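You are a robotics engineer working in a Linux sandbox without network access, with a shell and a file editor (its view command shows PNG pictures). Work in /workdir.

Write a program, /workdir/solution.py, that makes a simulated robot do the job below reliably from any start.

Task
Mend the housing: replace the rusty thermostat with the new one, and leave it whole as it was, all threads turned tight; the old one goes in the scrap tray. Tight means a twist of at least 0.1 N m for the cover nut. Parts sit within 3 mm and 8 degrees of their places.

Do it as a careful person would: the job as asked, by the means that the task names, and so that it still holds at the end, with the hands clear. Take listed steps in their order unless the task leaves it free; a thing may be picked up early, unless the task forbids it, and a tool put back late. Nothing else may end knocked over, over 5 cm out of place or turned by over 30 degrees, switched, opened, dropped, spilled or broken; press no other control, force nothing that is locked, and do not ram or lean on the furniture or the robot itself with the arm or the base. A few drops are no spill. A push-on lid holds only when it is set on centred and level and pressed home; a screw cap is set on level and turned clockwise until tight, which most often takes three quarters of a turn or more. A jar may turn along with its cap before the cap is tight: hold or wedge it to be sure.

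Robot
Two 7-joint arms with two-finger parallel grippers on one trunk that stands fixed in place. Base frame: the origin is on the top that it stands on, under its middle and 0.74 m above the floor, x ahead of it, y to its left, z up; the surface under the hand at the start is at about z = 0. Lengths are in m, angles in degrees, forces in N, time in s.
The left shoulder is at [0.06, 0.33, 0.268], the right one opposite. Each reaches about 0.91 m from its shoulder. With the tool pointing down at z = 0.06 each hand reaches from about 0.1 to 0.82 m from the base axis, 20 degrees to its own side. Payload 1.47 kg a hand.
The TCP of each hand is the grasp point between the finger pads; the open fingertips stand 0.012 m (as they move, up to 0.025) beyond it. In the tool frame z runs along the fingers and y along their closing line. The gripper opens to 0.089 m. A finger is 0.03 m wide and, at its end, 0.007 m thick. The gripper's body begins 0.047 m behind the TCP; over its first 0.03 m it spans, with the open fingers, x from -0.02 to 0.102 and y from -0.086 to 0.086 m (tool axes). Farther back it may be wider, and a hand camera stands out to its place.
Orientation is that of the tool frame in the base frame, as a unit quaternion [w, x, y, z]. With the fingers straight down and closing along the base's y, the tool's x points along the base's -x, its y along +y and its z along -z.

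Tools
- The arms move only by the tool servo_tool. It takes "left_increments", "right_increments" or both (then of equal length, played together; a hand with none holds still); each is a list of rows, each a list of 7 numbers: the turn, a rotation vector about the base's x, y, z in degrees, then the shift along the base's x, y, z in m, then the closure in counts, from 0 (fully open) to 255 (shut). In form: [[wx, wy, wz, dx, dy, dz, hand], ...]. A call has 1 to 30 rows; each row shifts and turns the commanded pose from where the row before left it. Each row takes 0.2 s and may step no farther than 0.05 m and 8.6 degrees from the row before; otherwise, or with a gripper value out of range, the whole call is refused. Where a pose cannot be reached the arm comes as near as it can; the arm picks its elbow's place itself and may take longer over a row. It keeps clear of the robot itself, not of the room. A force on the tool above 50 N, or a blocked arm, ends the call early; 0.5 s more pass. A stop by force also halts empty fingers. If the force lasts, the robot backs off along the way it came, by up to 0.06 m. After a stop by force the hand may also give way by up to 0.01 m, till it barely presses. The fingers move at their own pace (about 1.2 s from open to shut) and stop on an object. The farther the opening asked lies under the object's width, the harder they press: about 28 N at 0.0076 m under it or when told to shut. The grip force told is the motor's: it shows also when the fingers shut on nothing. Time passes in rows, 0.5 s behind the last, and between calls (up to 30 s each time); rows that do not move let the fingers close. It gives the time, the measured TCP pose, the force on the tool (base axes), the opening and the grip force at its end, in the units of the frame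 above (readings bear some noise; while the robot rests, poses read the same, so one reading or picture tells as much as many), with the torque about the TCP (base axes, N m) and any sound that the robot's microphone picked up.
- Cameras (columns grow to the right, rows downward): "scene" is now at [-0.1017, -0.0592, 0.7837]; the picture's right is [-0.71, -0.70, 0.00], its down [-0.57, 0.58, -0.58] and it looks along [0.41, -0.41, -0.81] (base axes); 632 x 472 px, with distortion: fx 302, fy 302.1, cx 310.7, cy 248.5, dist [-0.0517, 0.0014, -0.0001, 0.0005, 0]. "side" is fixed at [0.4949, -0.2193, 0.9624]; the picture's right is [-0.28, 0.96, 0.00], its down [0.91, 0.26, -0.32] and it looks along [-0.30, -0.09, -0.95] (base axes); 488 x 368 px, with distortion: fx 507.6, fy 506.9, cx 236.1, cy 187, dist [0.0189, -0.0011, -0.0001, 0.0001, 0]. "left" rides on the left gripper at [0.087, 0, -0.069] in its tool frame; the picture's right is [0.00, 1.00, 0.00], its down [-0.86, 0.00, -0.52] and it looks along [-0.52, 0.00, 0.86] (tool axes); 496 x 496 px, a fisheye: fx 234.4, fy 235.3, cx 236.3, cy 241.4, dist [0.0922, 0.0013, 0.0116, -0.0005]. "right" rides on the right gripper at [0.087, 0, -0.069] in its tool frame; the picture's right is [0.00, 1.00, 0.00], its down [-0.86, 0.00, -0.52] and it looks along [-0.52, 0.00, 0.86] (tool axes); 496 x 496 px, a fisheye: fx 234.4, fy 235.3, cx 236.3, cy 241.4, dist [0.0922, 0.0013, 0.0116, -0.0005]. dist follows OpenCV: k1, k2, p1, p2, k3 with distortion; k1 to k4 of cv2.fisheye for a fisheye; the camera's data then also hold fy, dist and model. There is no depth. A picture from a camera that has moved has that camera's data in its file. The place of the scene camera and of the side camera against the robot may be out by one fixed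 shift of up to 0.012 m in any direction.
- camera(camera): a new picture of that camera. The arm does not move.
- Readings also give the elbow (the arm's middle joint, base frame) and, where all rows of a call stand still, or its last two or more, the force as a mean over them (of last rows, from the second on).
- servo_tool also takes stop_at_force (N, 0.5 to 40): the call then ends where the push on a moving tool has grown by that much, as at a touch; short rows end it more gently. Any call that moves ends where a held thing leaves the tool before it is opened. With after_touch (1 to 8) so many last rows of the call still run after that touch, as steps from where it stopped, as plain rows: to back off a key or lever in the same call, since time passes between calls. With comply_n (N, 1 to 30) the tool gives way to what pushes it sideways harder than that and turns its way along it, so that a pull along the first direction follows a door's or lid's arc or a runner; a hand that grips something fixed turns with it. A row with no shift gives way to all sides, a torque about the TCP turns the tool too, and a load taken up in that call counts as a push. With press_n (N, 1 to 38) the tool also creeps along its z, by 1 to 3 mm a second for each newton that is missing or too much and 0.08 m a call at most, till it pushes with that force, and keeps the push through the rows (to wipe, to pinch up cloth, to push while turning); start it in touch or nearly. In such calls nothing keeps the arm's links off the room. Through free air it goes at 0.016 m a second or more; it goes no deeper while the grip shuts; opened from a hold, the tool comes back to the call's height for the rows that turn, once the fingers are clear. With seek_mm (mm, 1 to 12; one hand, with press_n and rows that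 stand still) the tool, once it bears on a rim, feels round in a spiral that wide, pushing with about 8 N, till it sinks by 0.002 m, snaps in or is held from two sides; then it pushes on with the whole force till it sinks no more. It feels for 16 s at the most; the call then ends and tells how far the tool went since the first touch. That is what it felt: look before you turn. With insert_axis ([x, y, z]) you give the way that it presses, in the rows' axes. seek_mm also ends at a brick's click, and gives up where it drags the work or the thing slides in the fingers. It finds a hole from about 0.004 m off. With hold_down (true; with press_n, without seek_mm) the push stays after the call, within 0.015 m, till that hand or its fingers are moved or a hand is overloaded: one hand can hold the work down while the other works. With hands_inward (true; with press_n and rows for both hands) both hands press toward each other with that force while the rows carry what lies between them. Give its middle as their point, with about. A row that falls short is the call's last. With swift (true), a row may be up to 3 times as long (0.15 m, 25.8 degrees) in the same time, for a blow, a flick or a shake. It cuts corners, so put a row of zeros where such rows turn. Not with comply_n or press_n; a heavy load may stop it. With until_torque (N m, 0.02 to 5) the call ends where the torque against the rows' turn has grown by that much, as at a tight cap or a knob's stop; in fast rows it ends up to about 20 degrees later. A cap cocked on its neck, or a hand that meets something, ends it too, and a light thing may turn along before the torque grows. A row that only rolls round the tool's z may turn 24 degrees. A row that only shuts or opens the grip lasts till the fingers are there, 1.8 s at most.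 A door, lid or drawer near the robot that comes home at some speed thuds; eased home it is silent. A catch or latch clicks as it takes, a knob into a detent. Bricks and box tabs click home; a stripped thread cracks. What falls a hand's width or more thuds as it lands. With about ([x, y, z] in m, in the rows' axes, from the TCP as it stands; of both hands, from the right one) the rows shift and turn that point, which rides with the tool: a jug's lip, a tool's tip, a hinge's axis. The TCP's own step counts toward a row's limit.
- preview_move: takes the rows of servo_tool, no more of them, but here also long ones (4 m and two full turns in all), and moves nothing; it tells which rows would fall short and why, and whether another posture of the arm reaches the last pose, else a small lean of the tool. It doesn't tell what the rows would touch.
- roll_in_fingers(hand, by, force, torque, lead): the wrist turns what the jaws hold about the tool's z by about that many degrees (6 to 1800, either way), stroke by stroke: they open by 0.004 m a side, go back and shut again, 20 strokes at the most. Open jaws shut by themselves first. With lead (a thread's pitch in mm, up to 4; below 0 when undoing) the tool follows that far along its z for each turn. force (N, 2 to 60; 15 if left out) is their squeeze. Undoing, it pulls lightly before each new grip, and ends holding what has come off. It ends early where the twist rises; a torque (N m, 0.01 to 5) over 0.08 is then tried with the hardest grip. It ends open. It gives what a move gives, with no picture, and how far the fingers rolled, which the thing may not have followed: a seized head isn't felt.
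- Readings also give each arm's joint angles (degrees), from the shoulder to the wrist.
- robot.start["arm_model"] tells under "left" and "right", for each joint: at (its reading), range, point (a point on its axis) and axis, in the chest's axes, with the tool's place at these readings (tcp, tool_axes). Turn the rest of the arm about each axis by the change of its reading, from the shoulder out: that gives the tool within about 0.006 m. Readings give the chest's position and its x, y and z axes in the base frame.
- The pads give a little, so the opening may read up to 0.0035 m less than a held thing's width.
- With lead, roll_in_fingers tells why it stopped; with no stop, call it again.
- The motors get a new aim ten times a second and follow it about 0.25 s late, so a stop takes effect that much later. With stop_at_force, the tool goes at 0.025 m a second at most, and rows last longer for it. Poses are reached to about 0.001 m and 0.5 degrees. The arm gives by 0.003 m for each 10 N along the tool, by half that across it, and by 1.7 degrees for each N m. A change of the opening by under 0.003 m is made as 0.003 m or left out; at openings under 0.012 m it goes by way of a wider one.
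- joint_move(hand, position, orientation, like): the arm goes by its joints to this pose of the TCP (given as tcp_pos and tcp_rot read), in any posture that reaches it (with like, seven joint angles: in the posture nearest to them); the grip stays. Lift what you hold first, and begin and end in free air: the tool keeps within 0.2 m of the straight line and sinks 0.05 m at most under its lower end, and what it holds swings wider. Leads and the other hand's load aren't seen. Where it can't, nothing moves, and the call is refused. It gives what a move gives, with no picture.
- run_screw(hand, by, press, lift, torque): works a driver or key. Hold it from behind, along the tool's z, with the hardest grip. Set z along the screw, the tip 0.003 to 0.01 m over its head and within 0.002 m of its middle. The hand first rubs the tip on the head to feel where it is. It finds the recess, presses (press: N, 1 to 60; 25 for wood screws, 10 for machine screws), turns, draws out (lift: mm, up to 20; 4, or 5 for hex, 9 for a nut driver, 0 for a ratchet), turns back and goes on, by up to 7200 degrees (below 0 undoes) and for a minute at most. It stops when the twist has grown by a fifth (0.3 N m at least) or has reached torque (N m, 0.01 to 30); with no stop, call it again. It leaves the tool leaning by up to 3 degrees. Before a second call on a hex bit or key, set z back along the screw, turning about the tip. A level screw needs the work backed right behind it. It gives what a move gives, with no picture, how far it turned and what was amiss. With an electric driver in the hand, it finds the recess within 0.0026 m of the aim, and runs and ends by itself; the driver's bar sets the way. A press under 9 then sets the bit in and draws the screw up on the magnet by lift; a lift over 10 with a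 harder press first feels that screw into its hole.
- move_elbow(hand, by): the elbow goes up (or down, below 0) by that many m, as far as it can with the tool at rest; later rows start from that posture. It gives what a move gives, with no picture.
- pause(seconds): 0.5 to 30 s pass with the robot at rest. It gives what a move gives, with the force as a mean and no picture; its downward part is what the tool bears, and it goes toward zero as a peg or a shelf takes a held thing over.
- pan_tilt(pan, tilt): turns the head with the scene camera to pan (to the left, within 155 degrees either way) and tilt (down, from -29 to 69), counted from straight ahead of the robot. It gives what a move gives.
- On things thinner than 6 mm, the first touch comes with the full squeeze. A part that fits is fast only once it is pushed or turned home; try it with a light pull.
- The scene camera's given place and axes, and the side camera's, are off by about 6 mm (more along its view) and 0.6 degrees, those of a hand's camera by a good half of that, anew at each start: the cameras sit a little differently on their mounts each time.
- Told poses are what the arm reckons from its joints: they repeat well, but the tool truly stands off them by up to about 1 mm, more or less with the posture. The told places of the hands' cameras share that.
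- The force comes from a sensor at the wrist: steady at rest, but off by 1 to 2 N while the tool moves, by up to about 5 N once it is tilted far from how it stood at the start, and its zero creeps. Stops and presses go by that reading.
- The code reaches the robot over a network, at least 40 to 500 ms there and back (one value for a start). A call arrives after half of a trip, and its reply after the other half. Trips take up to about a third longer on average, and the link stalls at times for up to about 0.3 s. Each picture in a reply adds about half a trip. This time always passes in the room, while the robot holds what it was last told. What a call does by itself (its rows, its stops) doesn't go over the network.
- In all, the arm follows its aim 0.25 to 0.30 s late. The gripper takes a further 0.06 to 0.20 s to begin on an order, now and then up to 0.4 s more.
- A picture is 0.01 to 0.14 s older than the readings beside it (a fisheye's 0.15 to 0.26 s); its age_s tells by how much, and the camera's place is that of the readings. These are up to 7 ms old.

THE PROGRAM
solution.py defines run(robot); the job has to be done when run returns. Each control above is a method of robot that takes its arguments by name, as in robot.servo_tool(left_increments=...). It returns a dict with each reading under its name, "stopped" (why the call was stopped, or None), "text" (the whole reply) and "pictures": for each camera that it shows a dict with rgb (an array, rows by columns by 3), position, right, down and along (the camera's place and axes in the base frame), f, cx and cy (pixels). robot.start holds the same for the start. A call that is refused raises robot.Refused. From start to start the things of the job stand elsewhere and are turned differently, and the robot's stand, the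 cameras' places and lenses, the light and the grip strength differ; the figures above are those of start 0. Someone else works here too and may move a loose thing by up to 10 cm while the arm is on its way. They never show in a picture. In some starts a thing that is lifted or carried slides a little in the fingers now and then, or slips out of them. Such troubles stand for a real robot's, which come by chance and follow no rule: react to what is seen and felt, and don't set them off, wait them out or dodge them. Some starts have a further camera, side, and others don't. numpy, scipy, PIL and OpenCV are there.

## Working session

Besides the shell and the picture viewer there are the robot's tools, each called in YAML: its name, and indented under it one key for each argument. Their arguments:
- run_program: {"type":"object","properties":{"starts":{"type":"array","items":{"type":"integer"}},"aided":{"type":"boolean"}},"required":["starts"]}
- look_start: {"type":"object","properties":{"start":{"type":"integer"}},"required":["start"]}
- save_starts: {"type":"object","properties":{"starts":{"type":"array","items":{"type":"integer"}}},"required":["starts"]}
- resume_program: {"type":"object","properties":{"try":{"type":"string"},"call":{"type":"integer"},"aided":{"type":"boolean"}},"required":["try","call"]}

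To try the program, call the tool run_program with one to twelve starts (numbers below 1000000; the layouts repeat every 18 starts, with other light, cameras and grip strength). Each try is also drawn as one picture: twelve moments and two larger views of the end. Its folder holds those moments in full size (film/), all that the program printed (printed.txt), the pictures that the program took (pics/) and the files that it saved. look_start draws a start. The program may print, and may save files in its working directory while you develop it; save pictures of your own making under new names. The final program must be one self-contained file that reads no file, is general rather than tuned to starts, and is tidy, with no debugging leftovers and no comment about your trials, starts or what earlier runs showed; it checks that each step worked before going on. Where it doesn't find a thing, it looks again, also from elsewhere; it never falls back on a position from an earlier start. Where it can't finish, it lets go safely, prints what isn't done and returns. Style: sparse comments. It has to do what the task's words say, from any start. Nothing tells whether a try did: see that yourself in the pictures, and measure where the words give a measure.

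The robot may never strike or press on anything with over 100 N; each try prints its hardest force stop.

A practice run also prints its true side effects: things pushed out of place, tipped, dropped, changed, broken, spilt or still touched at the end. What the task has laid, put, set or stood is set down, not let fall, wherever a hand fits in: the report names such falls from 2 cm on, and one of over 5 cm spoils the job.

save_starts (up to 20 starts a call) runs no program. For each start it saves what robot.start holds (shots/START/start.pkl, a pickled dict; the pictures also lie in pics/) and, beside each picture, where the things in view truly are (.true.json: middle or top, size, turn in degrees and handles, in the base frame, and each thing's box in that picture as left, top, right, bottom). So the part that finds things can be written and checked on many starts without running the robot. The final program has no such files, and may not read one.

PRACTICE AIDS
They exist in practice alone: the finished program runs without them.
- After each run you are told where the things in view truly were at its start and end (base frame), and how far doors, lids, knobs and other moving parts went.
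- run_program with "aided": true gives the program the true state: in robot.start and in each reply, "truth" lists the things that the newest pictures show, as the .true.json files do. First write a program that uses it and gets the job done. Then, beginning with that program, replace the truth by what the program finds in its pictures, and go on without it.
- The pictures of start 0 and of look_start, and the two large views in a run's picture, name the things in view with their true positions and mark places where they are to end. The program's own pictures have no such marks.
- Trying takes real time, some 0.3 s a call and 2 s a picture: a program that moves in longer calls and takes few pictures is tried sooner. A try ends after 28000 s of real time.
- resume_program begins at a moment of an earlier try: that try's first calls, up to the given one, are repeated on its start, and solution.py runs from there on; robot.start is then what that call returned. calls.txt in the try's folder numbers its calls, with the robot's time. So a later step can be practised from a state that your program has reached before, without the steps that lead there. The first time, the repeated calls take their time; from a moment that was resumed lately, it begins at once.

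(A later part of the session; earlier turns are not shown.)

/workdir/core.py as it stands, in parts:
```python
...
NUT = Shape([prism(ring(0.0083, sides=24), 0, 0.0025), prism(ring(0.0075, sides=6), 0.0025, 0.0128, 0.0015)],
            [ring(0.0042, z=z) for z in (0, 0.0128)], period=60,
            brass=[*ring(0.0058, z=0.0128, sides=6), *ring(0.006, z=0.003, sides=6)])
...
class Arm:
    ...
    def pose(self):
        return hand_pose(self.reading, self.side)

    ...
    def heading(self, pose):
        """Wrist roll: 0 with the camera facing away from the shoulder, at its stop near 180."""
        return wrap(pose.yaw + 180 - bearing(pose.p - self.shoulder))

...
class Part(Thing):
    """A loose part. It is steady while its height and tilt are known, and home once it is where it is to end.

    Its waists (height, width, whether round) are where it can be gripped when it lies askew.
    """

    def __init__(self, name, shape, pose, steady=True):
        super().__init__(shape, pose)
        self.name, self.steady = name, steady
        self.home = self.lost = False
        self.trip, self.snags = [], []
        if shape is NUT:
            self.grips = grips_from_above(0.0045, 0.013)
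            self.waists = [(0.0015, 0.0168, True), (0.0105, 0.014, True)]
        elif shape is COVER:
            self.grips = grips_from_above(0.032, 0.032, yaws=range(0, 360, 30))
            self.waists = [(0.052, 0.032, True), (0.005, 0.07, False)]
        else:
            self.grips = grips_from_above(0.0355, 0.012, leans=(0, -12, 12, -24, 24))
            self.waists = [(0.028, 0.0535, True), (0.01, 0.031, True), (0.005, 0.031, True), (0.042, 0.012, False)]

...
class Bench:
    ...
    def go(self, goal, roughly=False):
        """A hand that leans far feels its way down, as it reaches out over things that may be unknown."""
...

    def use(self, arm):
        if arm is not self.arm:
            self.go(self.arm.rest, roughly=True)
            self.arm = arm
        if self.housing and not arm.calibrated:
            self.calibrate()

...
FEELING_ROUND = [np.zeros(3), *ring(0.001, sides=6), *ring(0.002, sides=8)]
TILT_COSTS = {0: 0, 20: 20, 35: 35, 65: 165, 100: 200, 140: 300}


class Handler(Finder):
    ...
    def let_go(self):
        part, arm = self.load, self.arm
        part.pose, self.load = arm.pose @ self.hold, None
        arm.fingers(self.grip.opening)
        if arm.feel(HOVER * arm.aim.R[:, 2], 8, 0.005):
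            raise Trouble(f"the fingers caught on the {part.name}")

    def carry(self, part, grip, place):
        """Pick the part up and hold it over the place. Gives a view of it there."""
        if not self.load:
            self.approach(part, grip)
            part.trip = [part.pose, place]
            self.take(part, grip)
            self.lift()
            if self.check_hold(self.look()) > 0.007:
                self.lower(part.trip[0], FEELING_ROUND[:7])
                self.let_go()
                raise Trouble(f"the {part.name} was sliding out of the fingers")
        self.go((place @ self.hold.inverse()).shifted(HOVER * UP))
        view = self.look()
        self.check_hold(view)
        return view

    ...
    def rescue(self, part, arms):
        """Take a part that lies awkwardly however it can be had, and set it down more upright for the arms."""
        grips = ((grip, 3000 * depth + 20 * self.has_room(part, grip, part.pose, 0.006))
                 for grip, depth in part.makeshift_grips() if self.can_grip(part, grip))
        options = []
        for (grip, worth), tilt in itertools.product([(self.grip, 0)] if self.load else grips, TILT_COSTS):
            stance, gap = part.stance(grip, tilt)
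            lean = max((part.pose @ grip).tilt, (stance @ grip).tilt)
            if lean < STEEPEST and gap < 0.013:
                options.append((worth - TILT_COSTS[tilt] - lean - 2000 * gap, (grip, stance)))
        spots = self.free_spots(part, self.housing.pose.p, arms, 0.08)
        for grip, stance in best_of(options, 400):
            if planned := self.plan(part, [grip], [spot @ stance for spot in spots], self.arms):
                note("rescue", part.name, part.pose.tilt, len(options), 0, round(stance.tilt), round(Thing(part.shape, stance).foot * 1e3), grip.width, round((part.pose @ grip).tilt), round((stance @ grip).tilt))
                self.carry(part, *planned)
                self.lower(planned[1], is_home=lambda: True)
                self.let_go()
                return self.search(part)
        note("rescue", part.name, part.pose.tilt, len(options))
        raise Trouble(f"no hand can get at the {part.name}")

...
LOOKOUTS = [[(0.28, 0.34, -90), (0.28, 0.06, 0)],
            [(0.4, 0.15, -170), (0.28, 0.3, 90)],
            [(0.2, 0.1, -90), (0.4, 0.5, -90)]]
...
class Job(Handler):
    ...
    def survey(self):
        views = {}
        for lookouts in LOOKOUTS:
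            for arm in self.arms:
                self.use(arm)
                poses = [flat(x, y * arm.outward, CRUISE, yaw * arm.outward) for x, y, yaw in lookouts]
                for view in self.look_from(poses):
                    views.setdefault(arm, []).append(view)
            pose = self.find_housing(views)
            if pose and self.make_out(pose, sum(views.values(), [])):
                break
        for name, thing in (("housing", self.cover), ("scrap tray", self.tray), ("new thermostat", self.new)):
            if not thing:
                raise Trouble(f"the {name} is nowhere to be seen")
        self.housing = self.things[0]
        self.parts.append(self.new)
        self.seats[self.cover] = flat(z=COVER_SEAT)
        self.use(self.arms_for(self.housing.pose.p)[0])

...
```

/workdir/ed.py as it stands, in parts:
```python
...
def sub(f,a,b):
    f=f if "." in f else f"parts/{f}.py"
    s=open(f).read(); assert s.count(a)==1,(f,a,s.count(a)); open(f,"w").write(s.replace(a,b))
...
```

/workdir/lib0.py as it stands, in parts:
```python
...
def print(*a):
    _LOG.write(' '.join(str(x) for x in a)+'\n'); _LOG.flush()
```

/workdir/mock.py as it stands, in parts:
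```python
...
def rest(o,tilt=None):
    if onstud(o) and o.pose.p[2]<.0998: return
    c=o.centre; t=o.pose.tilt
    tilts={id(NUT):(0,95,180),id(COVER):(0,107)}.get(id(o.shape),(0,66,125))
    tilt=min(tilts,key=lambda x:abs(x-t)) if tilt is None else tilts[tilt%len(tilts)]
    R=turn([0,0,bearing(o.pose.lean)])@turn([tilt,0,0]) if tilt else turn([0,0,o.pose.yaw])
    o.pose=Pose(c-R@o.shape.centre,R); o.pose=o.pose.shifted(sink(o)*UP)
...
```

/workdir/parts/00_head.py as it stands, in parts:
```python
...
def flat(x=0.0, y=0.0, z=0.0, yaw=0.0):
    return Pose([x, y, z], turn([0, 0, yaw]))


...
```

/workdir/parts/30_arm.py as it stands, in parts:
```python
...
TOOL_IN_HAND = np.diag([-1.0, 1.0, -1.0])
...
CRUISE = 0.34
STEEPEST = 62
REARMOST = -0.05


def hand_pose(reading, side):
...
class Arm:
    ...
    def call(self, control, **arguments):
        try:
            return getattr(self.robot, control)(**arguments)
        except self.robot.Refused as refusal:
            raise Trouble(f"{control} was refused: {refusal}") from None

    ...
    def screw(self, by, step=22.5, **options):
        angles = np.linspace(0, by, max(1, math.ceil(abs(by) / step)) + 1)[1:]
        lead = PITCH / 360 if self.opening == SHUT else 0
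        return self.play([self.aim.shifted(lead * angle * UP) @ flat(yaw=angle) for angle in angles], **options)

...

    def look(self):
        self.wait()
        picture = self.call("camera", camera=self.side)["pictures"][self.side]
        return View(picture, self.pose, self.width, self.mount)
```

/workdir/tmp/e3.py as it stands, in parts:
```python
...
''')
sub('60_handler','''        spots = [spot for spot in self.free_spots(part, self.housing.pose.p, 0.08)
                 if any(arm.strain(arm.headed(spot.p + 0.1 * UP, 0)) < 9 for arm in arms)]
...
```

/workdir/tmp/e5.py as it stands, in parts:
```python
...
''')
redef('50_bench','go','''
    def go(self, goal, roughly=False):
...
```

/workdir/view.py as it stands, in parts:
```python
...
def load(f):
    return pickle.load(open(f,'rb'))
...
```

```bash
cd /workdir && cat > tmp/startposes.py <<'EOF'
import pickle, sys, numpy as np
sys.path.insert(0,'/workdir')
from core import *
class R: pass
for s in range(58):
    try: d=pickle.load(open(f'shots/{s}/start.pkl','rb'))
    except Exception as e: print(s,e); continue
    r=R(); r.start=d
    out=[]
    for side in ('left','right'):
        a=Arm(r,side)
        key=[k for k in d if k.startswith(side+'_joint')][0]
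        out.append(f"{side[0]} {a.pose.p.round(3)} yaw {a.pose.yaw:5.1f} h {a.heading(a.pose):7.1f} j {np.round(d[key]).astype(int).tolist()}")
    print(s,' | '.join(out))
print([k for k in d])
EOF
python3 tmp/startposes.py
```

```text
0 l [ 0.391 -0.023  0.366] yaw   0.1 h  -133.0 j [39, 2, 8, 92, 0, 86, -133] | r [ 0.421 -0.473  0.389] yaw   0.1 h  -158.3 j [-73, -23, 39, 107, 14, 91, 145]
1 l [0.373 0.12  0.36 ] yaw   0.1 h  -146.1 j [51, -20, -14, 115, -5, 85, -141] | r [ 0.387 -0.254  0.294] yaw  -0.0 h   166.8 j [74, -44, -44, 130, -29, 85, -138]
2 l [0.376 0.11  0.3  ] yaw   0.0 h  -145.1 j [50, -19, -13, 124, -4, 75, -141] | r [ 0.352 -0.172  0.343] yaw  -0.1 h   151.5 j [62, -32, -25, 124, -13, 85, -138]
3 l [0.384 0.073 0.308] yaw   0.1 h  -141.5 j [40, -13, -1, 117, 0, 76, -141] | r [ 0.369 -0.281  0.309] yaw   0.0 h   170.9 j [71, -50, -41, 132, -30, 90, -138]
4 l [0.38  0.093 0.315] yaw   0.0 h  -143.5 j [49, -16, -10, 119, -3, 77, -141] | r [ 0.341 -0.193  0.384] yaw   0.0 h   154.0 j [64, -35, -25, 119, -14, 94, -138]
5 l [0.378 0.099 0.37 ] yaw   0.0 h  -144.1 j [49, -16, -11, 110, -3, 86, -141] | r [ 0.362 -0.15   0.329] yaw   0.0 h   149.2 j [61, -28, -23, 124, -11, 82, -139]
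6 l [0.357 0.162 0.342] yaw   0.0 h  -150.5 j [62, -30, -24, 123, -12, 84, -138] | r [ 0.347 -0.184  0.375] yaw  -0.0 h   152.9 j [63, -33, -24, 120, -13, 91, -138]
7 l [0.382 0.087 0.334] yaw   0.1 h  -142.9 j [48, -15, -9, 115, -2, 80, -141] | r [ 0.385 -0.259  0.3  ] yaw  -0.1 h   167.5 j [73, -44, -43, 130, -29, 86, -138]
8 l [0.361 0.152 0.386] yaw   0.1 h  -149.2 j [60, -26, -22, 114, -9, 91, -139] | r [ 0.349 -0.177  0.359] yaw   0.0 h   152.1 j [63, -33, -24, 122, -13, 88, -138]
9 l [0.391 0.03  0.312] yaw   0.0 h  -137.8 j [32, -7, 10, 110, 1, 76, -139] | r [ 0.327 -0.328  0.381] yaw   0.1 h   179.6 j [70, -58, -34, 123, -30, 107, -139]
10 l [0.371 0.125 0.316] yaw   0.1 h  -146.5 j [52, -22, -15, 123, -6, 78, -141] | r [ 0.414 -0.209  0.31 ] yaw   0.0 h   161.1 j [80, -34, -47, 123, -24, 82, -138]
11 l [0.385 0.072 0.293] yaw   0.1 h  -141.4 j [46, -12, -7, 119, -2, 73, -140] | r [ 0.451 -0.317  0.285] yaw   0.1 h   178.3 j [67, -31, -53, 124, -25, 78, -156]
12 l [0.382 0.084 0.319] yaw   0.0 h  -142.6 j [37, -14, 0, 117, 0, 78, -143] | r [ 0.397 -0.237  0.341] yaw   0.1 h   164.8 j [76, -39, -43, 121, -25, 90, -139]
13 l [0.462 0.019 0.359] yaw   0.0 h  -142.3 j [25, 7, 13, 88, -2, 86, -141] | r [ 0.425 -0.464  0.365] yaw   0.2 h  -159.6 j [-72, -24, 41, 111, 16, 88, 145]
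14 l [ 0.388 -0.054  0.316] yaw   0.0 h  -130.5 j [45, 5, 4, 96, 0, 78, -130] | r [ 0.344 -0.53   0.292] yaw   0.0 h  -144.8 j [-53, -27, 15, 131, 7, 75, 138]
15 l [0.463 0.004 0.348] yaw   0.1 h  -140.9 j [31, 8, 9, 88, -1, 84, -140] | r [ 0.396 -0.534  0.364] yaw   0.0 h  -148.7 j [-57, -18, 21, 111, 6, 85, 143]
16 l [0.361 0.151 0.366] yaw   0.0 h  -149.3 j [61, -27, -23, 118, -10, 88, -139] | r [ 0.346 -0.183  0.352] yaw  -0.1 h   152.7 j [62, -34, -24, 124, -13, 88, -138]
17 l [0.442 0.136 0.281] yaw   0.1 h  -153.0 j [52, -10, -23, 118, -4, 71, -150] | r [ 0.418 -0.2    0.293] yaw  -0.0 h   160.0 j [80, -31, -48, 124, -23, 79, -139]
18 l [ 0.388 -0.049  0.331] yaw   0.0 h  -130.9 j [44, 4, 5, 95, 0, 81, -131] | r [ 0.398 -0.451  0.362] yaw   0.0 h  -160.2 j [-62, -28, 32, 117, 14, 88, 146]
19 l [0.368 0.134 0.351] yaw   0.1 h  -147.4 j [61, -24, -22, 118, -9, 84, -139] | r [ 0.436 -0.263  0.329] yaw   0.1 h   170.0 j [90, -44, -54, 117, -35, 92, -137]
20 l [0.376 0.11  0.33 ] yaw  -0.0 h  -145.1 j [50, -19, -13, 119, -4, 80, -141] | r [ 0.344 -0.188  0.383] yaw   0.0 h   153.4 j [63, -34, -24, 119, -13, 93, -138]
21 l [0.382 0.084 0.298] yaw   0.0 h  -142.7 j [37, -14, 0, 120, 0, 74, -143] | r [ 0.379 -0.266  0.343] yaw   0.1 h   168.7 j [74, -45, -40, 124, -27, 93, -139]
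22 l [0.383 0.083 0.376] yaw   0.1 h  -142.4 j [42, -13, -4, 106, -1, 87, -142] | r [ 0.395 -0.241  0.297] yaw   0.0 h   165.1 j [75, -41, -45, 129, -28, 84, -138]
23 l [0.359 0.157 0.367] yaw   0.0 h  -149.9 j [61, -28, -23, 118, -10, 88, -139] | r [ 0.431 -0.266  0.333] yaw   0.0 h   170.3 j [88, -45, -53, 117, -34, 93, -137]
24 l [0.426 0.181 0.297] yaw   0.1 h  -157.8 j [39, -17, -15, 122, -4, 74, -154] | r [ 0.405 -0.223  0.295] yaw  -0.0 h   162.8 j [78, -37, -46, 127, -26, 81, -138]
25 l [0.386 0.07  0.364] yaw   0.0 h  -141.4 j [46, -12, -7, 107, -1, 85, -140] | r [ 0.354 -0.168  0.381] yaw  -0.0 h   151.1 j [64, -30, -25, 117, -12, 91, -138]
26 l [0.361 0.152 0.327] yaw   0.1 h  -149.3 j [62, -28, -24, 125, -11, 82, -138] | r [ 0.404 -0.227  0.334] yaw  -0.1 h   163.2 j [77, -36, -44, 121, -24, 87, -139]
27 l [0.463 0.013 0.361] yaw   0.2 h  -141.6 j [27, 8, 13, 86, -2, 86, -140] | r [ 0.353 -0.298  0.369] yaw   0.1 h   174.0 j [74, -53, -38, 122, -30, 102, -138]
28 l [0.384 0.079 0.295] yaw   0.1 h  -142.1 j [47, -14, -8, 120, -2, 74, -140] | r [ 0.416 -0.202  0.32 ] yaw   0.0 h   160.3 j [80, -32, -47, 120, -23, 83, -139]
29 l [0.386 0.066 0.318] yaw   0.1 h  -140.9 j [46, -12, -6, 114, -1, 77, -140] | r [ 0.322 -0.223  0.37 ] yaw   0.1 h   157.9 j [62, -42, -24, 125, -16, 94, -138]
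30 l [0.381 0.087 0.328] yaw   0.0 h  -143.0 j [48, -15, -10, 116, -2, 79, -141] | r [ 0.338 -0.199  0.357] yaw   0.0 h   154.7 j [62, -38, -25, 125, -15, 90, -138]
31 l [0.462 0.026 0.35 ] yaw   0.1 h  -142.8 j [21, 6, 17, 90, -2, 84, -142] | r [ 0.398 -0.356  0.287] yaw   0.0 h  -175.6 j [-54, -37, 38, 132, 22, 79, 154]
32 l [ 0.462 -0.02   0.36 ] yaw   0.0 h  -138.9 j [34, 12, 8, 81, -2, 88, -138] | r [ 0.417 -0.516  0.302] yaw  -0.0 h  -152.5 j [-67, -19, 34, 120, 11, 76, 143]
33 l [ 0.51  -0.013  0.292] yaw  -0.0 h  -142.7 j [21, 18, 20, 84, -6, 79, -139] | r [ 0.411 -0.433  0.315] yaw  -0.1 h  -163.7 j [-62, -28, 36, 124, 16, 80, 148]
34 l [0.373 0.119 0.389] yaw   0.0 h  -146.0 j [51, -19, -13, 109, -4, 90, -142] | r [ 0.36  -0.155  0.386] yaw   0.0 h   149.7 j [65, -28, -25, 114, -11, 91, -138]
35 l [0.433 0.164 0.282] yaw   0.0 h  -156.0 j [40, -14, -14, 122, -4, 72, -153] | r [ 0.349 -0.178  0.33 ] yaw   0.0 h   152.2 j [61, -33, -24, 127, -13, 84, -138]
36 l [ 0.462 -0.033  0.286] yaw   0.0 h  -137.9 j [32, 13, 12, 92, -3, 76, -136] | r [ 0.346 -0.378  0.348] yaw   0.0 h  -170.4 j [-52, -43, 27, 128, 18, 91, 149]
37 l [0.378 0.101 0.36 ] yaw   0.0 h  -144.2 j [49, -17, -11, 112, -3, 84, -141] | r [ 0.396 -0.24   0.291] yaw  -0.0 h   165.0 j [76, -41, -45, 130, -28, 82, -138]
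38 l [0.374 0.116 0.315] yaw   0.1 h  -145.6 j [39, -19, -4, 122, -1, 77, -144] | r [ 0.33  -0.211  0.384] yaw   0.2 h   156.4 j [63, -39, -25, 121, -15, 95, -138]
39 l [0.316 0.046 0.382] yaw   0.0 h  -132.1 j [42, -18, 4, 109, 1, 88, -134] | r [ 0.37  -0.279  0.323] yaw  -0.0 h   170.7 j [71, -48, -40, 129, -29, 91, -139]
40 l [0.317 0.047 0.391] yaw   0.0 h  -132.2 j [41, -17, 5, 108, 2, 90, -134] | r [ 0.347 -0.182  0.346] yaw  -0.1 h   152.6 j [62, -34, -24, 125, -13, 87, -138]
41 l [0.381 0.091 0.307] yaw   0.0 h  -143.3 j [37, -15, 0, 120, 0, 76, -143] | r [ 0.401 -0.231  0.282] yaw  -0.1 h   163.7 j [77, -39, -47, 130, -28, 80, -138]
42 l [0.374 0.116 0.362] yaw   0.0 h  -145.8 j [51, -19, -13, 114, -4, 85, -142] | r [ 0.344 -0.187  0.376] yaw  -0.0 h   153.3 j [62, -34, -24, 120, -13, 92, -138]
43 l [0.383 0.08  0.285] yaw   0.0 h  -142.3 j [40, -14, -2, 122, 0, 72, -142] | r [ 0.342 -0.19   0.357] yaw   0.1 h   153.8 j [63, -36, -25, 124, -14, 89, -138]
44 l [0.377 0.105 0.324] yaw   0.0 h  -144.6 j [50, -18, -12, 119, -4, 79, -141] | r [ 0.359 -0.156  0.34 ] yaw   0.1 h   150.0 j [59, -28, -22, 123, -10, 84, -140]
45 l [0.388 0.05  0.295] yaw   0.0 h  -139.5 j [33, -9, 7, 116, 1, 73, -141] | r [ 0.417 -0.334  0.299] yaw   0.0 h  -179.4 j [-58, -36, 44, 127, 25, 82, 156]
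46 l [0.381 0.091 0.322] yaw   0.0 h  -143.3 j [38, -15, -1, 117, 0, 78, -143] | r [ 0.359 -0.156  0.351] yaw   0.1 h   150.0 j [64, -29, -25, 121, -12, 86, -138]
47 l [0.381 0.092 0.368] yaw   0.1 h  -143.3 j [48, -15, -10, 110, -2, 85, -141] | r [ 0.396 -0.238  0.294] yaw   0.1 h   164.9 j [76, -40, -45, 129, -28, 83, -138]
48 l [0.379 0.102 0.369] yaw   0.2 h  -144.2 j [49, -16, -11, 110, -3, 86, -141] | r [ 0.426 -0.282  0.383] yaw   0.1 h   172.6 j [88, -44, -50, 109, -33, 101, -140]
49 l [ 0.463 -0.007  0.367] yaw   0.0 h  -140.1 j [32, 10, 10, 81, -2, 88, -139] | r [ 0.407 -0.42   0.381] yaw   0.2 h  -165.3 j [-62, -29, 35, 113, 16, 91, 149]
50 l [ 0.391 -0.024  0.385] yaw   0.0 h  -133.1 j [39, 2, 8, 88, 0, 89, -133] | r [ 0.405 -0.497  0.286] yaw   0.0 h  -154.2 j [-69, -24, 36, 126, 14, 74, 141]
51 l [ 0.319 -0.026  0.391] yaw   0.0 h  -126.0 j [40, -6, 12, 97, 1, 89, -127] | r [ 0.372 -0.522  0.318] yaw   0.1 h  -148.3 j [-58, -24, 22, 124, 9, 79, 140]
52 l [0.365 0.141 0.374] yaw   0.1 h  -148.1 j [53, -24, -16, 115, -6, 88, -142] | r [ 0.361 -0.151  0.334] yaw   0.0 h   149.3 j [60, -28, -23, 123, -10, 82, -139]
53 l [0.483 0.099 0.294] yaw  -0.2 h  -151.6 j [19, 0, 10, 105, 0, 74, -151] | r [ 0.403 -0.228  0.288] yaw   0.0 h   163.4 j [77, -38, -47, 128, -27, 81, -138]
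54 l [ 0.317 -0.047  0.391] yaw   0.0 h  -124.3 j [53, -3, 3, 94, 0, 90, -124] | r [ 0.401 -0.414  0.365] yaw  -0.0 h  -166.1 j [-62, -31, 35, 117, 17, 89, 148]
55 l [0.381 0.092 0.35 ] yaw   0.1 h  -143.3 j [38, -15, -1, 113, 0, 82, -143] | r [ 0.42  -0.194  0.297] yaw   0.0 h   159.3 j [81, -30, -48, 123, -22, 79, -139]
56 l [0.433 0.162 0.302] yaw   0.1 h  -155.7 j [40, -14, -14, 119, -3, 75, -153] | r [ 0.313 -0.641  0.284] yaw   0.0 h  -129.1 j [-74, -16, 21, 123, 6, 72, 124]
57 l [0.38  0.092 0.324] yaw   0.0 h  -143.4 j [38, -16, -1, 117, 0, 78, -143] | r [ 0.346 -0.307  0.345] yaw   0.0 h   175.5 j [72, -56, -38, 128, -31, 100, -137]
['stopped', 'text', 'time', 'left_tcp_pos', 'left_tcp_rot', 'left_ft_force', 'left_wrist_torque', 'left_grip_width', 'left_finger_force', 'left_joint angles', 'left_elbow', 'right_tcp_pos', 'right_tcp_rot', 'right_ft_force', 'right_wrist_torque', 'right_grip_width', 'right_finger_force', 'right_joint angles', 'right_elbow', 'chest position', 'chest axes', 'head pan, tilt', 'pictures', 'arm_model']
```

```bash
cd /workdir && cat mock.py | head -150; cat mk.sh; cat dev.py; cat build.py
```

```text
"""Crude kinematic stand-in for the robot (development only). usage: mock.py seed [events]"""
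import os,sys; os.environ['OMP_NUM_THREADS']='1'; os.environ['OPENBLAS_NUM_THREADS']='1'
sys.path.insert(0,'/workdir')
from truths import truth
seed=int(sys.argv[1]); EV=sys.argv[2:]
T={t['name']:t for t in truth(seed%18)+truth(seed%18+18)+truth(seed%18+36)}
os.makedirs('/workdir/tmp/mock%d'%seed,exist_ok=True); os.chdir('/workdir/tmp/mock%d'%seed)
import solution as M
from solution import *
cv2.setNumThreads(1)
rng=np.random.default_rng(seed)
def bare(t,others,m): return not any(Thing(t.shape,t.pose).meets(o,m) for o in others) and not any(o.touches(t.centre[None],m)[0] for o in others)
COLS=[Thing(Shape([prism(ring(r),0,h,.01)]),flat(x,y)) for x,y,r,h in((.06,.33,.063,.33),(.06,-.33,.063,.33),(0,0,.05,.11))]
if seed<18:
    H=flat(*T['outlet cover']['centre'][:2],0,-90)
    g=lambda n,dy=0:flat(*T[n]['centre'][:2],0,T[n]['yaw']+dy)
    tray=Thing(TRAY,g('scrap tray')); leaf=Thing(LEAFLET,g('thermostat housing leaflet')); new=Thing(NEW,g('new thermostat',90).at_height(max(0,T['new thermostat']['foot_top_z'][0])))
    housing=Thing(HOUSING,H); rack=Thing(RACK,flat(H.p[0]+.015,H.p[1]+.165))
else:
    while True:
        H=flat(rng.choice([.21,.26,.26,.31]),rng.choice([-.32,-.27,-.22,-.17,-.12,-.07,-.02,.03,.08]),0,-90)
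        if apart(H.p,[.06,-.33,0])>=.199: break
    housing=Thing(HOUSING,H); rack=Thing(RACK,flat(H.p[0]+.015,H.p[1]+.165)); got=[housing,rack]+COLS
    def put(shape,f,m):
        while True:
            t=Thing(shape,f())
            if t.pose.p[0]>.07 and min(apart(t.pose.p,c.pose.p) for c in COLS)>.13 and apart(t.pose.p,COLS[1].pose.p)>.15 and bare(t,got,m): got.append(t); return t
    leaf=put(LEAFLET,lambda:flat(H.p[0]+rng.uniform(.22,.31),H.p[1]+rng.uniform(-.08,.08),0,rng.uniform(-110,-70)),.01)
    tray=put(TRAY,lambda:flat(H.p[0]+rng.uniform(-.15,.08),H.p[1]+rng.uniform(-.25,-.03),0,rng.uniform(-125,-55)),.005)
    new=put(NEW,lambda:flat(H.p[0]+rng.uniform(-.18,.11),H.p[1]+rng.uniform(-.12,.27),0,rng.uniform(0,360)),.002)
cover=Thing(COVER,H@flat(z=.062)); old=Thing(OLD,H@flat(z=.033,yaw=90)); nuts=[Thing(NUT,H@flat(x,0,.092,30)) for x in STUDS]
parts=[cover,old,new]+nuts; world=[housing,rack,tray,leaf]+parts
NAME={id(COVER):'outlet cover',id(OLD):'rusty thermostat',id(NEW):'new thermostat',id(NUT):'cover nut',id(TRAY):'scrap tray'}
K=np.array([[234.4,0,236.3],[0,235.3,241.4],[0,0,1]]); DI=np.array([0.0922,0.0013,0.0116,-0.0005])
uv=np.stack(np.meshgrid(np.arange(496.),np.arange(496.)),-1).reshape(-1,2); q=(uv-K[:2,2])/[234.4,235.3]; rd=np.linalg.norm(q,axis=1)
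th=np.linspace(0,1.5,500); th=np.interp(rd,th*(1+DI[0]*th**2+DI[1]*th**4+DI[2]*th**6+DI[3]*th**8),th)
RAYS=np.c_[unit(q)*np.sin(th)[:,None],np.cos(th)]
BASE={id(HOUSING):(170,170,168),id(COVER):(185,183,180),id(NUT):(200,165,70),id(NEW):(215,180,80),id(OLD):(95,52,32),id(TRAY):(200,50,48),id(RACK):(130,132,138),id(LEAFLET):(225,218,205)}
def render(cam):
    d=RAYS@cam.R.T; t=np.where(d[:,2]<-.01,-cam.p[2]/np.minimum(d[:,2],-.01),9); P=cam.p+d*t[:,None]
    im=np.where(((P[:,0]>-.04)&(P[:,0]<.7)&(abs(P[:,1])<.8))[:,None],np.array([190,145,100])*(1+.04*np.sin(P[:,:1]*200)),np.array([150,150,145.]))
    for o in world+COLS:
        e=o.pose.inverse()(cam.p); c=o.centre-cam.p; I=np.flatnonzero(c@c-(d@c)**2<o.shape.radius**2); dl=d[I]@o.pose.R
        for k,s in enumerate(o.shape.solids):
            c=s.centre-e; j=np.flatnonzero(c@c-(dl@c)**2<s.radius**2); i=I[j]
            if not len(i): continue
            den=dl[j]@s.planes[:,:3].T; x=-s.heights(e)/np.where(den==0,1e-12,den)
            en=np.where(den<0,x,-9); f=en.argmax(1); en=en.max(1); hit=(en<np.where(den>0,x,9).min(1))&(en>0)&(en<t[i]+1e-6)
            i,j,f,en=i[hit],j[hit],f[hit],en[hit]; t[i]=en; p=e+dl[j]*en[:,None]; n=s.planes[f,:3]
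            col=np.tile(np.array((70,100,150) if o is housing and k==0 else BASE.get(id(o.shape),(230,230,232)),float),(len(i),1))
            for x,y,z,r in {id(COVER):[(0,0,.062,.0123),(.048,0,.03,.005),(-.048,0,.03,.005)],id(NUT):[(0,0,.013,.0042),(0,0,0,.0042)],id(HOUSING):[(0,0,.062,.028)],id(RACK):[(.034,0,.032,.0175),(-.034,0,.032,.0175)]}.get(id(o.shape),[]):
                col[(abs(p[:,2]-z)<1e-5)&(np.hypot(p[:,0]-x,p[:,1]-y)<r)]=25
            if o.shape in(NEW,OLD): col[np.hypot(p[:,0],p[:,1])>.0236]=30
            im[i]=col*(.68+.3*(n@o.pose.R.T)@[.5,.4,.9])[:,None]*(1-.12*(k%2))
    im=cv2.GaussianBlur(im.reshape(496,496,3),(0,0),.7)+rng.normal(0,1.5,(496,496,3))
    return im.clip(0,255).astype(np.uint8)
def onstud(o,tol=.0013):
    return o.shape is NUT and o.pose.tilt<10 and min(apart(o.pose.p,H([x,0,0])) for x in STUDS)<tol and .09<o.pose.p[2]
def sink(o):
    p=o.pose.p; d=apart(p,H.p)
    if o.shape is NUT and onstud(o,.008): return (.0997 if onstud(o) else .1012)-p[2]
    if o is cover and d<.02: return (.062 if d<.0012 and abs(wrap(o.pose.yaw+90,180))<1.5 else .101)-p[2]
    if o in(old,new) and d<.01: return (.033 if d<.0018 else .036)-p[2]
    c=o.centre*[1,1,0]+[0,0,.003]
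    return max([0]+[z for t,z in((tray,.004),(housing,.008),(rack,.032)) if t.touches(c[None],0)[0]])-o.foot
def rest(o,tilt=None):
    if onstud(o) and o.pose.p[2]<.0998: return
    c=o.centre; t=o.pose.tilt
    tilts={id(NUT):(0,95,180),id(COVER):(0,107)}.get(id(o.shape),(0,66,125))
    tilt=min(tilts,key=lambda x:abs(x-t)) if tilt is None else tilts[tilt%len(tilts)]
    R=turn([0,0,bearing(o.pose.lean)])@turn([tilt,0,0]) if tilt else turn([0,0,o.pose.yaw])
    o.pose=Pose(c-R@o.shape.centre,R); o.pose=o.pose.shifted(sink(o)*UP)
def scatter(o,r):
    p0=o.pose
    for _ in range(500):
        o.pose=p0.shifted(np.r_[rng.uniform(-r,r,2),0])
        o.pose=o.pose.shifted(-o.foot*UP)
        if o.pose.p[0]>.08 and bare(o,[x for x in world+COLS if x is not o],.004): return
class Robot:
    class Refused(Exception): pass
    def __init__(s):
        s.h={'left':flat(.38,.08,.32),'right':flat(.38,-.3,.34)}; s.w={k:.0888 for k in s.h}; s.g=dict(s.w); s.held={k:None for k in s.h}; s.t=0; s.carries=0; s.grasps=0; s.done=set()
        s.m={k:nudge(np.r_[rng.normal(0,.0025,3),rng.normal(0,.2,3)]) for k in s.h}; s.start=s.read()
    def read(s,stop=None):
        r=dict(time=round(s.t,1),stopped=stop,text=stop or 'time',truth=[dict(name=NAME[id(o.shape)],centre=o.centre.round(4).tolist(),yaw=round(o.pose.yaw),tilt=round(o.pose.tilt)) for o in parts+[tray]])
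        for k,h in s.h.items():
            x,y,z,w=Rotation.from_matrix(h.R@TOOL_IN_HAND).as_quat()
            r.update({k+'_tcp_pos':h.p.round(4).tolist(),k+'_tcp_rot':[w,x,y,z],k+'_grip_width':round(s.w[k],4),k+'_finger_force':0,k+'_ft_force':[0,0,0],k+'_joint angles':[],
              k+'_wrist_torque':[0,0,round(max(0,min(.28,(.092-s.held[k][0].pose.p[2])/PITCH*360*.04)),2) if s.held[k] and onstud(s.held[k][0]) else 0]})
        return r
    def bad(s,k,h):
        sh=np.array([.06,.33 if k=='left' else -.33,0]); cam=h([-.1,0,.06]); o='left' if k=='right' else 'right'
        if not .18<apart(h(.25*UP),sh)<.71: return 'reach'
        if abs(wrap(h.yaw+180-bearing(h(.25*UP)-sh)))>178: return 'wrist'
        if min(apart(p,sh*[1,-1,1]) for p in(cam,h.p))<.14 or apart(h.p,s.h[o].p)<.2: return 'other arm'
        if apart(cam,sh)<.09: return 'itself'
        if h.p[2]<.1 and min(apart(p,[.02,0,0]) for p in(cam,h.p))<.07: return 'trunk'
    def step(s,h,r): return Pose(h.p+r[3:6],turn(r[:3])@h.R)
    def preview_move(s,**k):
        (key,rows),=k.items(); k=key.split('_')[0]; h=s.h[k]; s.t+=.2; assert 0<len(rows)<=30
        assert sum(np.linalg.norm(r[:3]) for r in rows)<720
        for r in rows:
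            h=s.step(h,r); b=s.bad(k,h)
            if b: return {k+' hand would fall short':b,'text':b}
        return {'text':'ok'}
    def pause(s,seconds): s.t+=seconds; return s.read()
    def move_elbow(s,hand,by): s.t+=1; return s.read()
    def camera(s,camera):
        told=s.h[camera]@Pose([-.087,0,.0703],TOOL_IN_HAND@Rotation.from_matrix(np.array([[0,1,0],[-.857,0,-.516],[-.516,0,.857]]).T).as_matrix())
        return dict(s.read(),pictures={camera:dict(rgb=render(told@s.m[camera]),position=told.p,right=told.R[:,0],down=told.R[:,1],along=told.R[:,2],f=234.4,fy=235.3,cx=236.3,cy=241.4,dist=DI)})
    def event(s,kind,n):
        for e in EV:
            if e.split(':')[0]==kind+str(n) and e not in s.done: s.done.add(e); note('EVENT',e); return e.split(':')+['0']
    def servo_tool(s,stop_at_force=None,until_torque=None,**k):
        (key,rows),=k.items(); k=key.split('_')[0]; assert 0<len(rows)<=30; s.t+=.7
        for r in rows:
            roll=np.linalg.norm(np.cross(r[:3],s.h[k].R[:,2]))<.3 and np.linalg.norm(r[3:6])<.001
            assert np.linalg.norm(r[3:6])<=.05 and np.linalg.norm(r[:3])<=(24 if roll else 8.6) and 0<=r[6]<=255,r
            s.t+=.2; g=.0888*(1-r[6]/255); h0=s.h[k]; h=s.step(h0,r)
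            if g>.001:
                s.w[k]=g
                if s.held[k]:
                    o=s.held[k][0]; s.held[k]=None
                    if -sink(o)>.005: print('MOCK: let fall',NAME[id(o.shape)],-sink(o))
                    rest(o)
            elif s.g[k]>.001:
                s.w[k]=0.
                for o in parts:
                    P=h0.inverse()(o.pose(o.shape.points)); P=P[(abs(P[:,0])<.015)&(abs(P[:,2])<.0234)&(abs(P[:,1])<s.g[k]/2+.001)]
                    if len(P)>10 and np.ptp(P[:,1])>s.w[k]:
                        s.w[k]=np.ptp(P[:,1])
                        if not onstud(o): o.pose=o.pose.shifted(-h0.R[:,1]*(P[:,1].max()+P[:,1].min())/2)
                        s.held[k]=[o,h0.inverse()@o.pose,o.pose.p.copy(),False]
            s.g[k]=g
            if s.bad(k,h): print('MOCK: fell short',s.bad(k,h)); return s.read()
            load=s.held[k] and s.held[k][0]
            for i,o in enumerate(parts+[tray]):
                if o is not load and apart(o.centre,h.p)<.01 and h.p[2]<(.11 if o is tray else o.centre[2]+.05) and o.pose.p[2]<.02 and r[5]<0 and s.event('move',i): scatter(o,.07)
            hand=Thing(hand_shape(round(s.w[k],3)),h)
            hit=[o for o in world if o is not load and hand.meets(o,-.0003)]+(['table'] if hand.foot<-.0003 else [])
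            if hit and r[5]<=1e-9 and np.linalg.norm(r[:6])>0:
                if not stop_at_force: print('MOCK: COLLISION',[NAME.get(id(getattr(o,'shape',0)),'fixture') for o in hit],h.p)
                return s.read("force; the commanded pose now lies on the row's line")
            if load:
                p0=load.pose
                if onstud(load) and (p0.p[2]<.0995 or p0.p[2]<.0999 and r[2]<-1):
                    load.pose=p0@flat(z=r[2]*PITCH/360,yaw=r[2])
                    if (h@s.held[k][1]).p[2]-load.pose.p[2]>.002: return s.read("force; the commanded pose now lies on the row's line")
                    s.h[k]=h
                    if until_torque and load.pose.p[2]<.092-2*PITCH/360:
#!/bin/bash
# mk.sh "seed events" "seed events" ... : mock runs, two at a time (seeds must differ)
printf '%s\n' "$@" | xargs -P2 -I{} bash -c 'a="{}"; s=${a%% *}; o=$(timeout 280 python3 mock.py $a 2>&1 | tail -${N:-8}); echo "--- $a"; echo "$o" | cut -c1-170; grep -E ">> rescue|^REAL" tmp/mock$s/log.txt | tail -${N:-8}'


import pickle as _pk, time as _tm, builtins as _bi, traceback as _tb
_LOG = open('log.txt', 'w')
def _log(*a):
    _LOG.write(' '.join(str(x) for x in a) + '\n'); _LOG.flush()
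def print(*a):
    _log('##', *a); _bi.print(*a)
np.set_printoptions(precision=2, suppress=True, linewidth=200)
def note(*a):
    _log('>>', *[round(float(x), 3) if isinstance(x, (float, np.floating)) else x for x in a])
_JOB = []
_init = Bench.__init__
def _new_init(s, robot):
    _init(s, robot); _JOB.append(s)
Bench.__init__ = _new_init
_locate = Finder.locate
def _new_locate(s, part, views):
    before = part.centre
    try:
        _locate(s, part, views)
    finally:
        note('locate', part.name, part.centre * 1e3, 'yaw', part.pose.yaw, 'tilt', part.pose.tilt, 'moved', (part.centre - before) * 1e3, 'alike', likeness([part], views, s.around(part)), 'col', colour_match(part.shape, part.pose, views))
Finder.locate = _new_locate
_SHAPES = {id(v): k for k, v in list(globals().items()) if isinstance(v, Shape)}
def _world(side):
    if not _JOB: return None
    j = _JOB[0]; a = [a for a in j.arms if a.side == side][0]
    return dict(mount=(a.mount.p, a.mount.R), things=[(_SHAPES[id(t.shape)], P.p, P.R, t is j.load) for t in j.around() for P in [a.pose @ j.hold if t is j.load else t.pose]])
_NAMES = {'cover nut': 'nut', 'outlet cover': 'cover', 'rusty thermostat': 'old', 'new thermostat': 'new', 'scrap tray': 'tray'}
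class _Spy:
    def __init__(s, robot):
        s._r = robot; s.start = robot.start; s.Refused = robot.Refused; s.n = 0; s.last = robot.start; s.seen = set(); s.t0 = _tm.time()
    def __getattr__(s, name):
        def call(**k):
            r = getattr(s._r, name)(**k); s.n += 1
            side = k.get('hand') or k.get('camera') or ('left' if 'left_increments' in k else 'right')
            opt = {a: b for a, b in k.items() if 'increments' not in a and a not in ('hand', 'camera')}
            rows = k.get(side + '_increments')
            if name == 'camera':
                state = {a: b for a, b in s.last.items() if a not in ('pictures', 'text', 'truth', 'arm_model')}
                P = dict(r['pictures'][side]); P['png'] = cv2.imencode('.png', P.pop('rgb'))[1]
                _pk.dump(dict(pic=P, state=state, side=side, truth=r.get('truth'), world=_world(side)), open('p%03d.pkl' % s.n, 'wb'))
                _log(s.n, 'camera', side)
            elif name == 'preview_move':
                _log(s.n, 'preview', side, r['text'][:170].replace('\n', ' '))
            else:
                s.last = r
                if name == 'pause' and _JOB: side = _JOB[0].arm.side
                P = hand_pose(r, side)
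                extra = [l for l in r['text'].split('\n') if not l.startswith(('time', 'left_', 'right_', 'chest', 'head', 'left joints', 'right joints'))]
                _log(s.n, name[:5], side[0], 'n%d g%d' % (len(rows), rows[-1][6]) if rows else '', opt or '', 't', r['time'], r[side + '_tcp_pos'], 'yaw %.1f tilt %.1f' % (P.yaw, P.tilt),
                     'F', r[side + '_ft_force'], 'Tz', r[side + '_wrist_torque'][2], 'w', r[side + '_grip_width'], r[side + '_finger_force'],
                     'j', [round(x) for x in r[side + '_joint angles']], ' | '.join(extra))
            if r.get('truth'):
                s.truth = r['truth']
                now = {(_NAMES[t['name']], tuple(t['centre']), t['yaw'], t['tilt']) for t in r['truth'] if t['name'] in _NAMES}
                for t in sorted(now - s.seen): _log('      T', *t)
                names = {t[0] for t in now}
                s.seen = now | {t for t in s.seen if t[0] not in names}
            return r
        return call
_run = run
def run(robot):
    spy = _Spy(robot)
    try:
        _run(spy)
    except Exception:
        _log(_tb.format_exc()); raise
    finally:
        _log('REAL', round(_tm.time() - spy.t0), 'CPU', round(_tm.process_time()), 'MB', __import__('resource').getrusage(0).ru_maxrss >> 10)
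import sys,glob,re
args=sys.argv[1:]
src='\n\n'.join(open(f).read().rstrip('\n')+'\n' for f in sorted(glob.glob('parts/*.py')))
open('core.py','w').write(src)
if not args: src=re.sub(r'(?m)^ *note\(.*\n','',src)
for a in args:
    if a.endswith('.py'): src+='\n\n'+open(a).read()
if 'dev' in args: src+=open('dev.py').read()
open('solution.py','w').write(src)
```

```bash
cd /workdir && cat ev.sh; ./ev.sh 30 219 "nut did not come" | head -70
```

```text
#!/bin/bash
# ev.sh run start [from-pattern]: events with the last truth before each
awk -v pat="${3:-.}" '$0~pat{on=1} /^[0-9]+ /{n=$1} /^      T /{if($2!="tray")t[$2]=$0} on&&/^>> (recognise|TROUBLE|rescue|FORCED|nudge|locate (new|rusty|cover))/{for(k in t){s=t[k];sub(/^ +/,"   ",s);print s};delete t; s=$0; sub(/ moved.*alike/," a",s); sub(/ col.*/,"",s); gsub(/ thermostat/,"",s); gsub(/  +/," ",s); print n,substr(s,4,110)}' runs/$(printf %03d $1)_start$2/log.txt
511 TROUBLE the nut did not come up
527 recognise nut [382.43 -90.93 56.38] 8.906 0.0
540 recognise nut [408.85 -80.33 6.65] 177.056 0.826
544 rescue nut 177.056 621 0 100 12 0.017 44 35
600 recognise nut [ 201.68 -211.16 17.44] 118.752 0.0
614 recognise nut [ 207.85 -207.07 7.11] 99.186 0.755
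621 rescue nut 99.186 253 0 65 0 0.017 4 30
658 recognise nut [141.94 -60.8 10.09] 76.372 0.0
671 recognise nut [133.58 -54.73 7.53] 100.38 0.772
673 rescue nut 100.38 195 0 65 5 0.017 5 30
710 recognise nut [111.2 -27.47 7.19] 72.646 0.664
723 recognise nut [112.11 -27.89 7.99] 91.344 0.74
725 rescue nut 91.344 118 0 65 0 0.017 4 30
764 recognise nut [140.21 -4.51 10.3 ] 73.479 0.0
778 recognise nut [136.6 5.19 7.66] 92.21 0.798
778 TROUBLE no hand can take the nut there
794 recognise nut [135.95 5.69 5.55] 89.018 0.724
808 recognise nut [136.63 5.49 7.66] 92.764 0.797
814 rescue nut 92.764 249 0 35 3 0.014 8 50
856 recognise nut [378.63 61.18 12.96] 36.597 0.0
869 recognise nut [381.05 47.3 5.53] 0.631 0.763
1090 locate rusty [ 315.22 -254.31 28. ] yaw -173.196 tilt 0.0 a 0.716
```

```bash
cd /workdir && cat runs/030_start219/printed.txt; cat runs/030_start222/printed.txt; cat ed.py; cat tb.sh
```

```text
Trying to put the rusty thermostat in the scrap tray: the rusty thermostat did not come up
Trying to put the cover back on: the cover did not come up
Trying to put the cover back on: the cover did not come up
Trying to put a nut back on and turn it tight: the nut did not come up
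Trying to put a nut back on and turn it tight: no hand can take the nut there
The thermostat is replaced and the housing is closed tight.
Trying to seat the new thermostat: the right hand finds no way
The thermostat is replaced and the housing is closed tight.
import re
def sub(f,a,b):
    f=f if "." in f else f"parts/{f}.py"
    s=open(f).read(); assert s.count(a)==1,(f,a,s.count(a)); open(f,"w").write(s.replace(a,b))
def redef(f,name,new):
    """replace a def (method or function) by name"""
    f=f if "." in f else f"parts/{f}.py"
    s=open(f).read(); m=re.search(r"^( *)def %s\(.*\n(?:(?:\1 .*)?\n)*"%name,s,re.M); assert m,(f,name)
    tail=re.search(r"\n*$",m.group(0)).group(0)
    open(f,"w").write(s[:m.start()]+(new.strip("\n")+tail if new else "")+s[m.end():])
#!/bin/bash
# tb.sh run start pattern before after
grep -B${4:-8} -A${5:-0} -m${6:-9} "${3:-TROUBLE}" runs/$(printf %03d $1)_start$2/log.txt | grep -v 'every row is in reach' | sed 's/ j \[[^]]*\]//; s/stopped in row \([0-9]*\) ([a-z]* hand):/STOP\1/; s/the force on the tool changed by as much as was asked.*/force/; s/.stop_at_force.: /sf/; s/{.seconds.: 0.5}//' | cut -c1-${W:-175}
```

```bash
cd /workdir && cat > tmp/e1.py <<'EOF'
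import sys; sys.path.insert(0,'/workdir')
from ed import *
sub('30_arm','''REARMOST = -0.05
''','''REARMOST = -0.05
ELBOW_UP = [-45, -25, 0, 115, 0, 90, 0]
''')
sub('30_arm','''    def look(self):
''','''    def unwind(self):
        """A wrist wound past half a turn has a heading of the wrong sign, so it is rolled back first."""
        wound = self.outward * self.reading[self.side + "_joint angles"][6]
        if abs(wound) > 90 and wound * self.heading(self.aim) < 0:
            self.screw(-math.copysign(45, wound))

    def swing_to_rest(self):
        x, y, z, w = Rotation.from_matrix(self.rest.R @ TOOL_IN_HAND).as_quat().tolist()
        self.reading = self.call("joint_move", hand=self.side, position=self.rest.p.tolist(), orientation=[w, x, y, z],
                                 like=ELBOW_UP)
        self.aim = self.pose

    def look(self):
''')
sub('50_bench','''    def use(self, arm):
        if arm is not self.arm:
            self.go(self.arm.rest, roughly=True)
''','''    def go_to_rest(self):
        """As a last resort, a hand that is empty and high up gets there by a change of posture."""
        try:
            self.go(self.arm.rest, roughly=True)
        except Trouble:
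            if self.load or self.arm.pose.p[2] < 0.24:
                raise
            self.arm.swing_to_rest()

    def use(self, arm):
        if arm is not self.arm:
            self.go_to_rest()
''')
sub('70_job','''            self.let_go()
        self.go(self.arm.rest, roughly=True)
''','''            self.let_go()
        self.go_to_rest()
''')
sub('70_job','''        views = {}
        for lookouts in LOOKOUTS:
''','''        views = {}
        for arm in self.arms:
            arm.unwind()
        for lookouts in LOOKOUTS:
''')
sub('60_handler','''TILT_COSTS = {0: 0, 20: 20, 35: 35, 65: 165, 100: 200, 140: 300}
''','')
sub('60_handler','if self.load else grips, TILT_COSTS):','if self.load else grips, part.tilt_costs):')
sub('60_handler','worth - TILT_COSTS[tilt] -','worth - part.tilt_costs[tilt] -')
sub('40_parts','''    Its waists (height, width, whether round) are where it can be gripped when it lies askew.
''','''    Its waists (height, width, whether round) are where it can be gripped when it lies askew.
    It may then be set down at a tilt; those from which it does not right itself cost more.
''')
sub('40_parts','''        self.trip, self.snags = [], []
        if shape is NUT:
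''','''        self.trip, self.snags = [], []
        self.tilt_costs = {0: 0, 20: 20, 35: 35, 65: 165, 100: 200, 140: 300}
        if shape is NUT:
            self.tilt_costs[47] = 80
''')
sub('mock.py',"k+'_joint angles':[]","k+'_joint angles':[0]*7")
EOF
python3 tmp/e1.py && cat > tmp/t_swing.py <<'EOF'
def run(robot):
    job = Job(robot)
    left, right = job.arms
    job.use(left)
    print("right at", right.pose.p, right.reading["right_joint angles"])
    job.go(flat(0.28, 0.06, CRUISE, 0))
    left.swing_to_rest()
    print("left at", left.pose.p, left.pose.yaw, left.reading["left_joint angles"], left.reading["text"][:300])
    job.go(flat(0.28, 0.06, CRUISE, 0))
    job.use(right)
    job.go(flat(0.28, -0.06, CRUISE, 0))
    print("right at", right.pose.p, right.reading["right_joint angles"])
    job.go_to_rest()
EOF
python3 build.py tmp/t_swing.py dev
```

```text
(no output)
```

run_program:
  starts: [230,45]

```text
start 230: the program ran to its end; ended at 68 s after 87 calls; force stops 0; side effects: none; picture: runs/031_start230/film.png
truly, at the start (base frame, m): new thermostat middle [0.076, -0.174, 0.024], turned -43.0 degrees; outlet cover middle [0.21, -0.17, 0.093], turned -90.0 degrees; cover nut middle [0.21, -0.122, 0.099], turned -90.0 degrees; cover nut middle [0.21, -0.218, 0.099], turned -90.0 degrees; stat scrap top [0.207, -0.366, 0.004], turned -121.0 degrees; thermostat housing leaflet middle [0.521, -0.216, 0.133], turned -87.0 degrees; scrap tray middle [0.207, -0.366, 0.018], turned -121.0 degrees
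truly, at the end (base frame, m): new thermostat middle [0.076, -0.174, 0.024], turned -43.0 degrees; outlet cover middle [0.21, -0.17, 0.093], turned -90.0 degrees; cover nut middle [0.21, -0.122, 0.099], turned -90.0 degrees; cover nut middle [0.21, -0.218, 0.099], turned -90.0 degrees; stat scrap top [0.207, -0.366, 0.004], turned -121.0 degrees; blue banded camshaft middle [0.269, 0.37, 0.033], turned -90.0 degrees; red banded camshaft middle [0.333, 0.37, 0.033], turned -90.0 degrees; bearing bridge middle [0.207, 0.413, 0.009], turned 0.0 degrees; bearing bridge middle [0.157, 0.413, 0.009], turned 0.0 degrees; scrap tray middle [0.207, -0.366, 0.018], turned -121.0 degrees
right at [ 0.3  -0.58  0.38] [-43.6, -24.5, -1.9, 115.7, -0.8, 88.7, -0.2]
left at [0.3  0.58 0.38] -134.8219922365454 [-43.5, -24.4, -2.2, 115.6, -0.6, 88.9, -0.3] time: 40.4
left_tcp_pos: [0.2997, 0.5802, 0.3799]
left_tcp_rot: [0.003, 0.923, 0.384, 0.0]
left_ft_force: [0.0, -0.5, 0.1]
left_wrist_torque: [0.08, 0.0, 0.0]
left_grip_width: 0.0888
left_finger_force: 0.0
left_joint angles: [-43.5, -24.4, -2.2, 115.6, -0.6, 88.9, -0.3]
left_elbow: [0.0051, 0.2811, 
right at [ 0.28 -0.06  0.34] [24.5, -27.5, 20.4, 122.8, 9.0, 83.1, -138.3]

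start 45: the program ran to its end; ended at 38 s after 14 calls; force stops 0; side effects: none; picture: runs/031_start45/film.png
truly, at the start (base frame, m): new thermostat middle [0.14, 0.054, 0.025], turned 125.0 degrees; outlet cover middle [0.21, -0.07, 0.093], turned -90.0 degrees; cover nut middle [0.21, -0.022, 0.099], turned -90.0 degrees; cover nut middle [0.21, -0.118, 0.099], turned -90.0 degrees; stat scrap top [0.071, -0.155, 0.004], turned -92.0 degrees; thermostat housing leaflet middle [0.44, 0.035, 0.133], turned -83.0 degrees
truly, at the end (base frame, m): new thermostat middle [0.14, 0.054, 0.025], turned 125.0 degrees; outlet cover middle [0.21, -0.07, 0.093], turned -90.0 degrees; cover nut middle [0.21, -0.022, 0.099], turned -90.0 degrees; cover nut middle [0.21, -0.118, 0.099], turned -90.0 degrees; stat scrap top [0.071, -0.155, 0.004], turned -92.0 degrees; blue banded camshaft middle [0.269, 0.47, 0.033], turned -90.0 degrees; red banded camshaft middle [0.333, 0.47, 0.033], turned -90.0 degrees; bearing bridge middle [0.207, 0.513, 0.009], turned 0.0 degrees; bearing bridge middle [0.157, 0.513, 0.009], turned 0.0 degrees; flange nut middle [0.207, 0.397, 0.007], turned -90.0 degrees; flange nut middle [0.157, 0.397, 0.007], turned -90.0 degrees; flange nut middle [0.207, 0.351, 0.007], turned -90.0 degrees
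right at [ 0.3  -0.58  0.38] [-42.1, -24.3, -3.0, 115.5, -1.2, 88.9, 0.2]
left at [0.3  0.58 0.38] -134.97177470236502 [-43.0, -24.4, -2.4, 115.6, -1.1, 88.9, 0.0] time: 10.4
left_tcp_pos: [0.2997, 0.5802, 0.3797]
left_tcp_rot: [-0.001, 0.924, 0.383, -0.001]
left_ft_force: [-0.1, -0.1, -0.4]
left_wrist_torque: [0.02, -0.04, 0.0]
left_grip_width: 0.0889
left_finger_force: 0.1
left_joint angles: [-43.0, -24.4, -2.4, 115.6, -1.1, 88.9, 0.0]
left_elbow: [0.0051, 0
right at [ 0.28 -0.06  0.34] [25.5, -27.0, 19.6, 122.5, 8.7, 83.4, -138.1]
```

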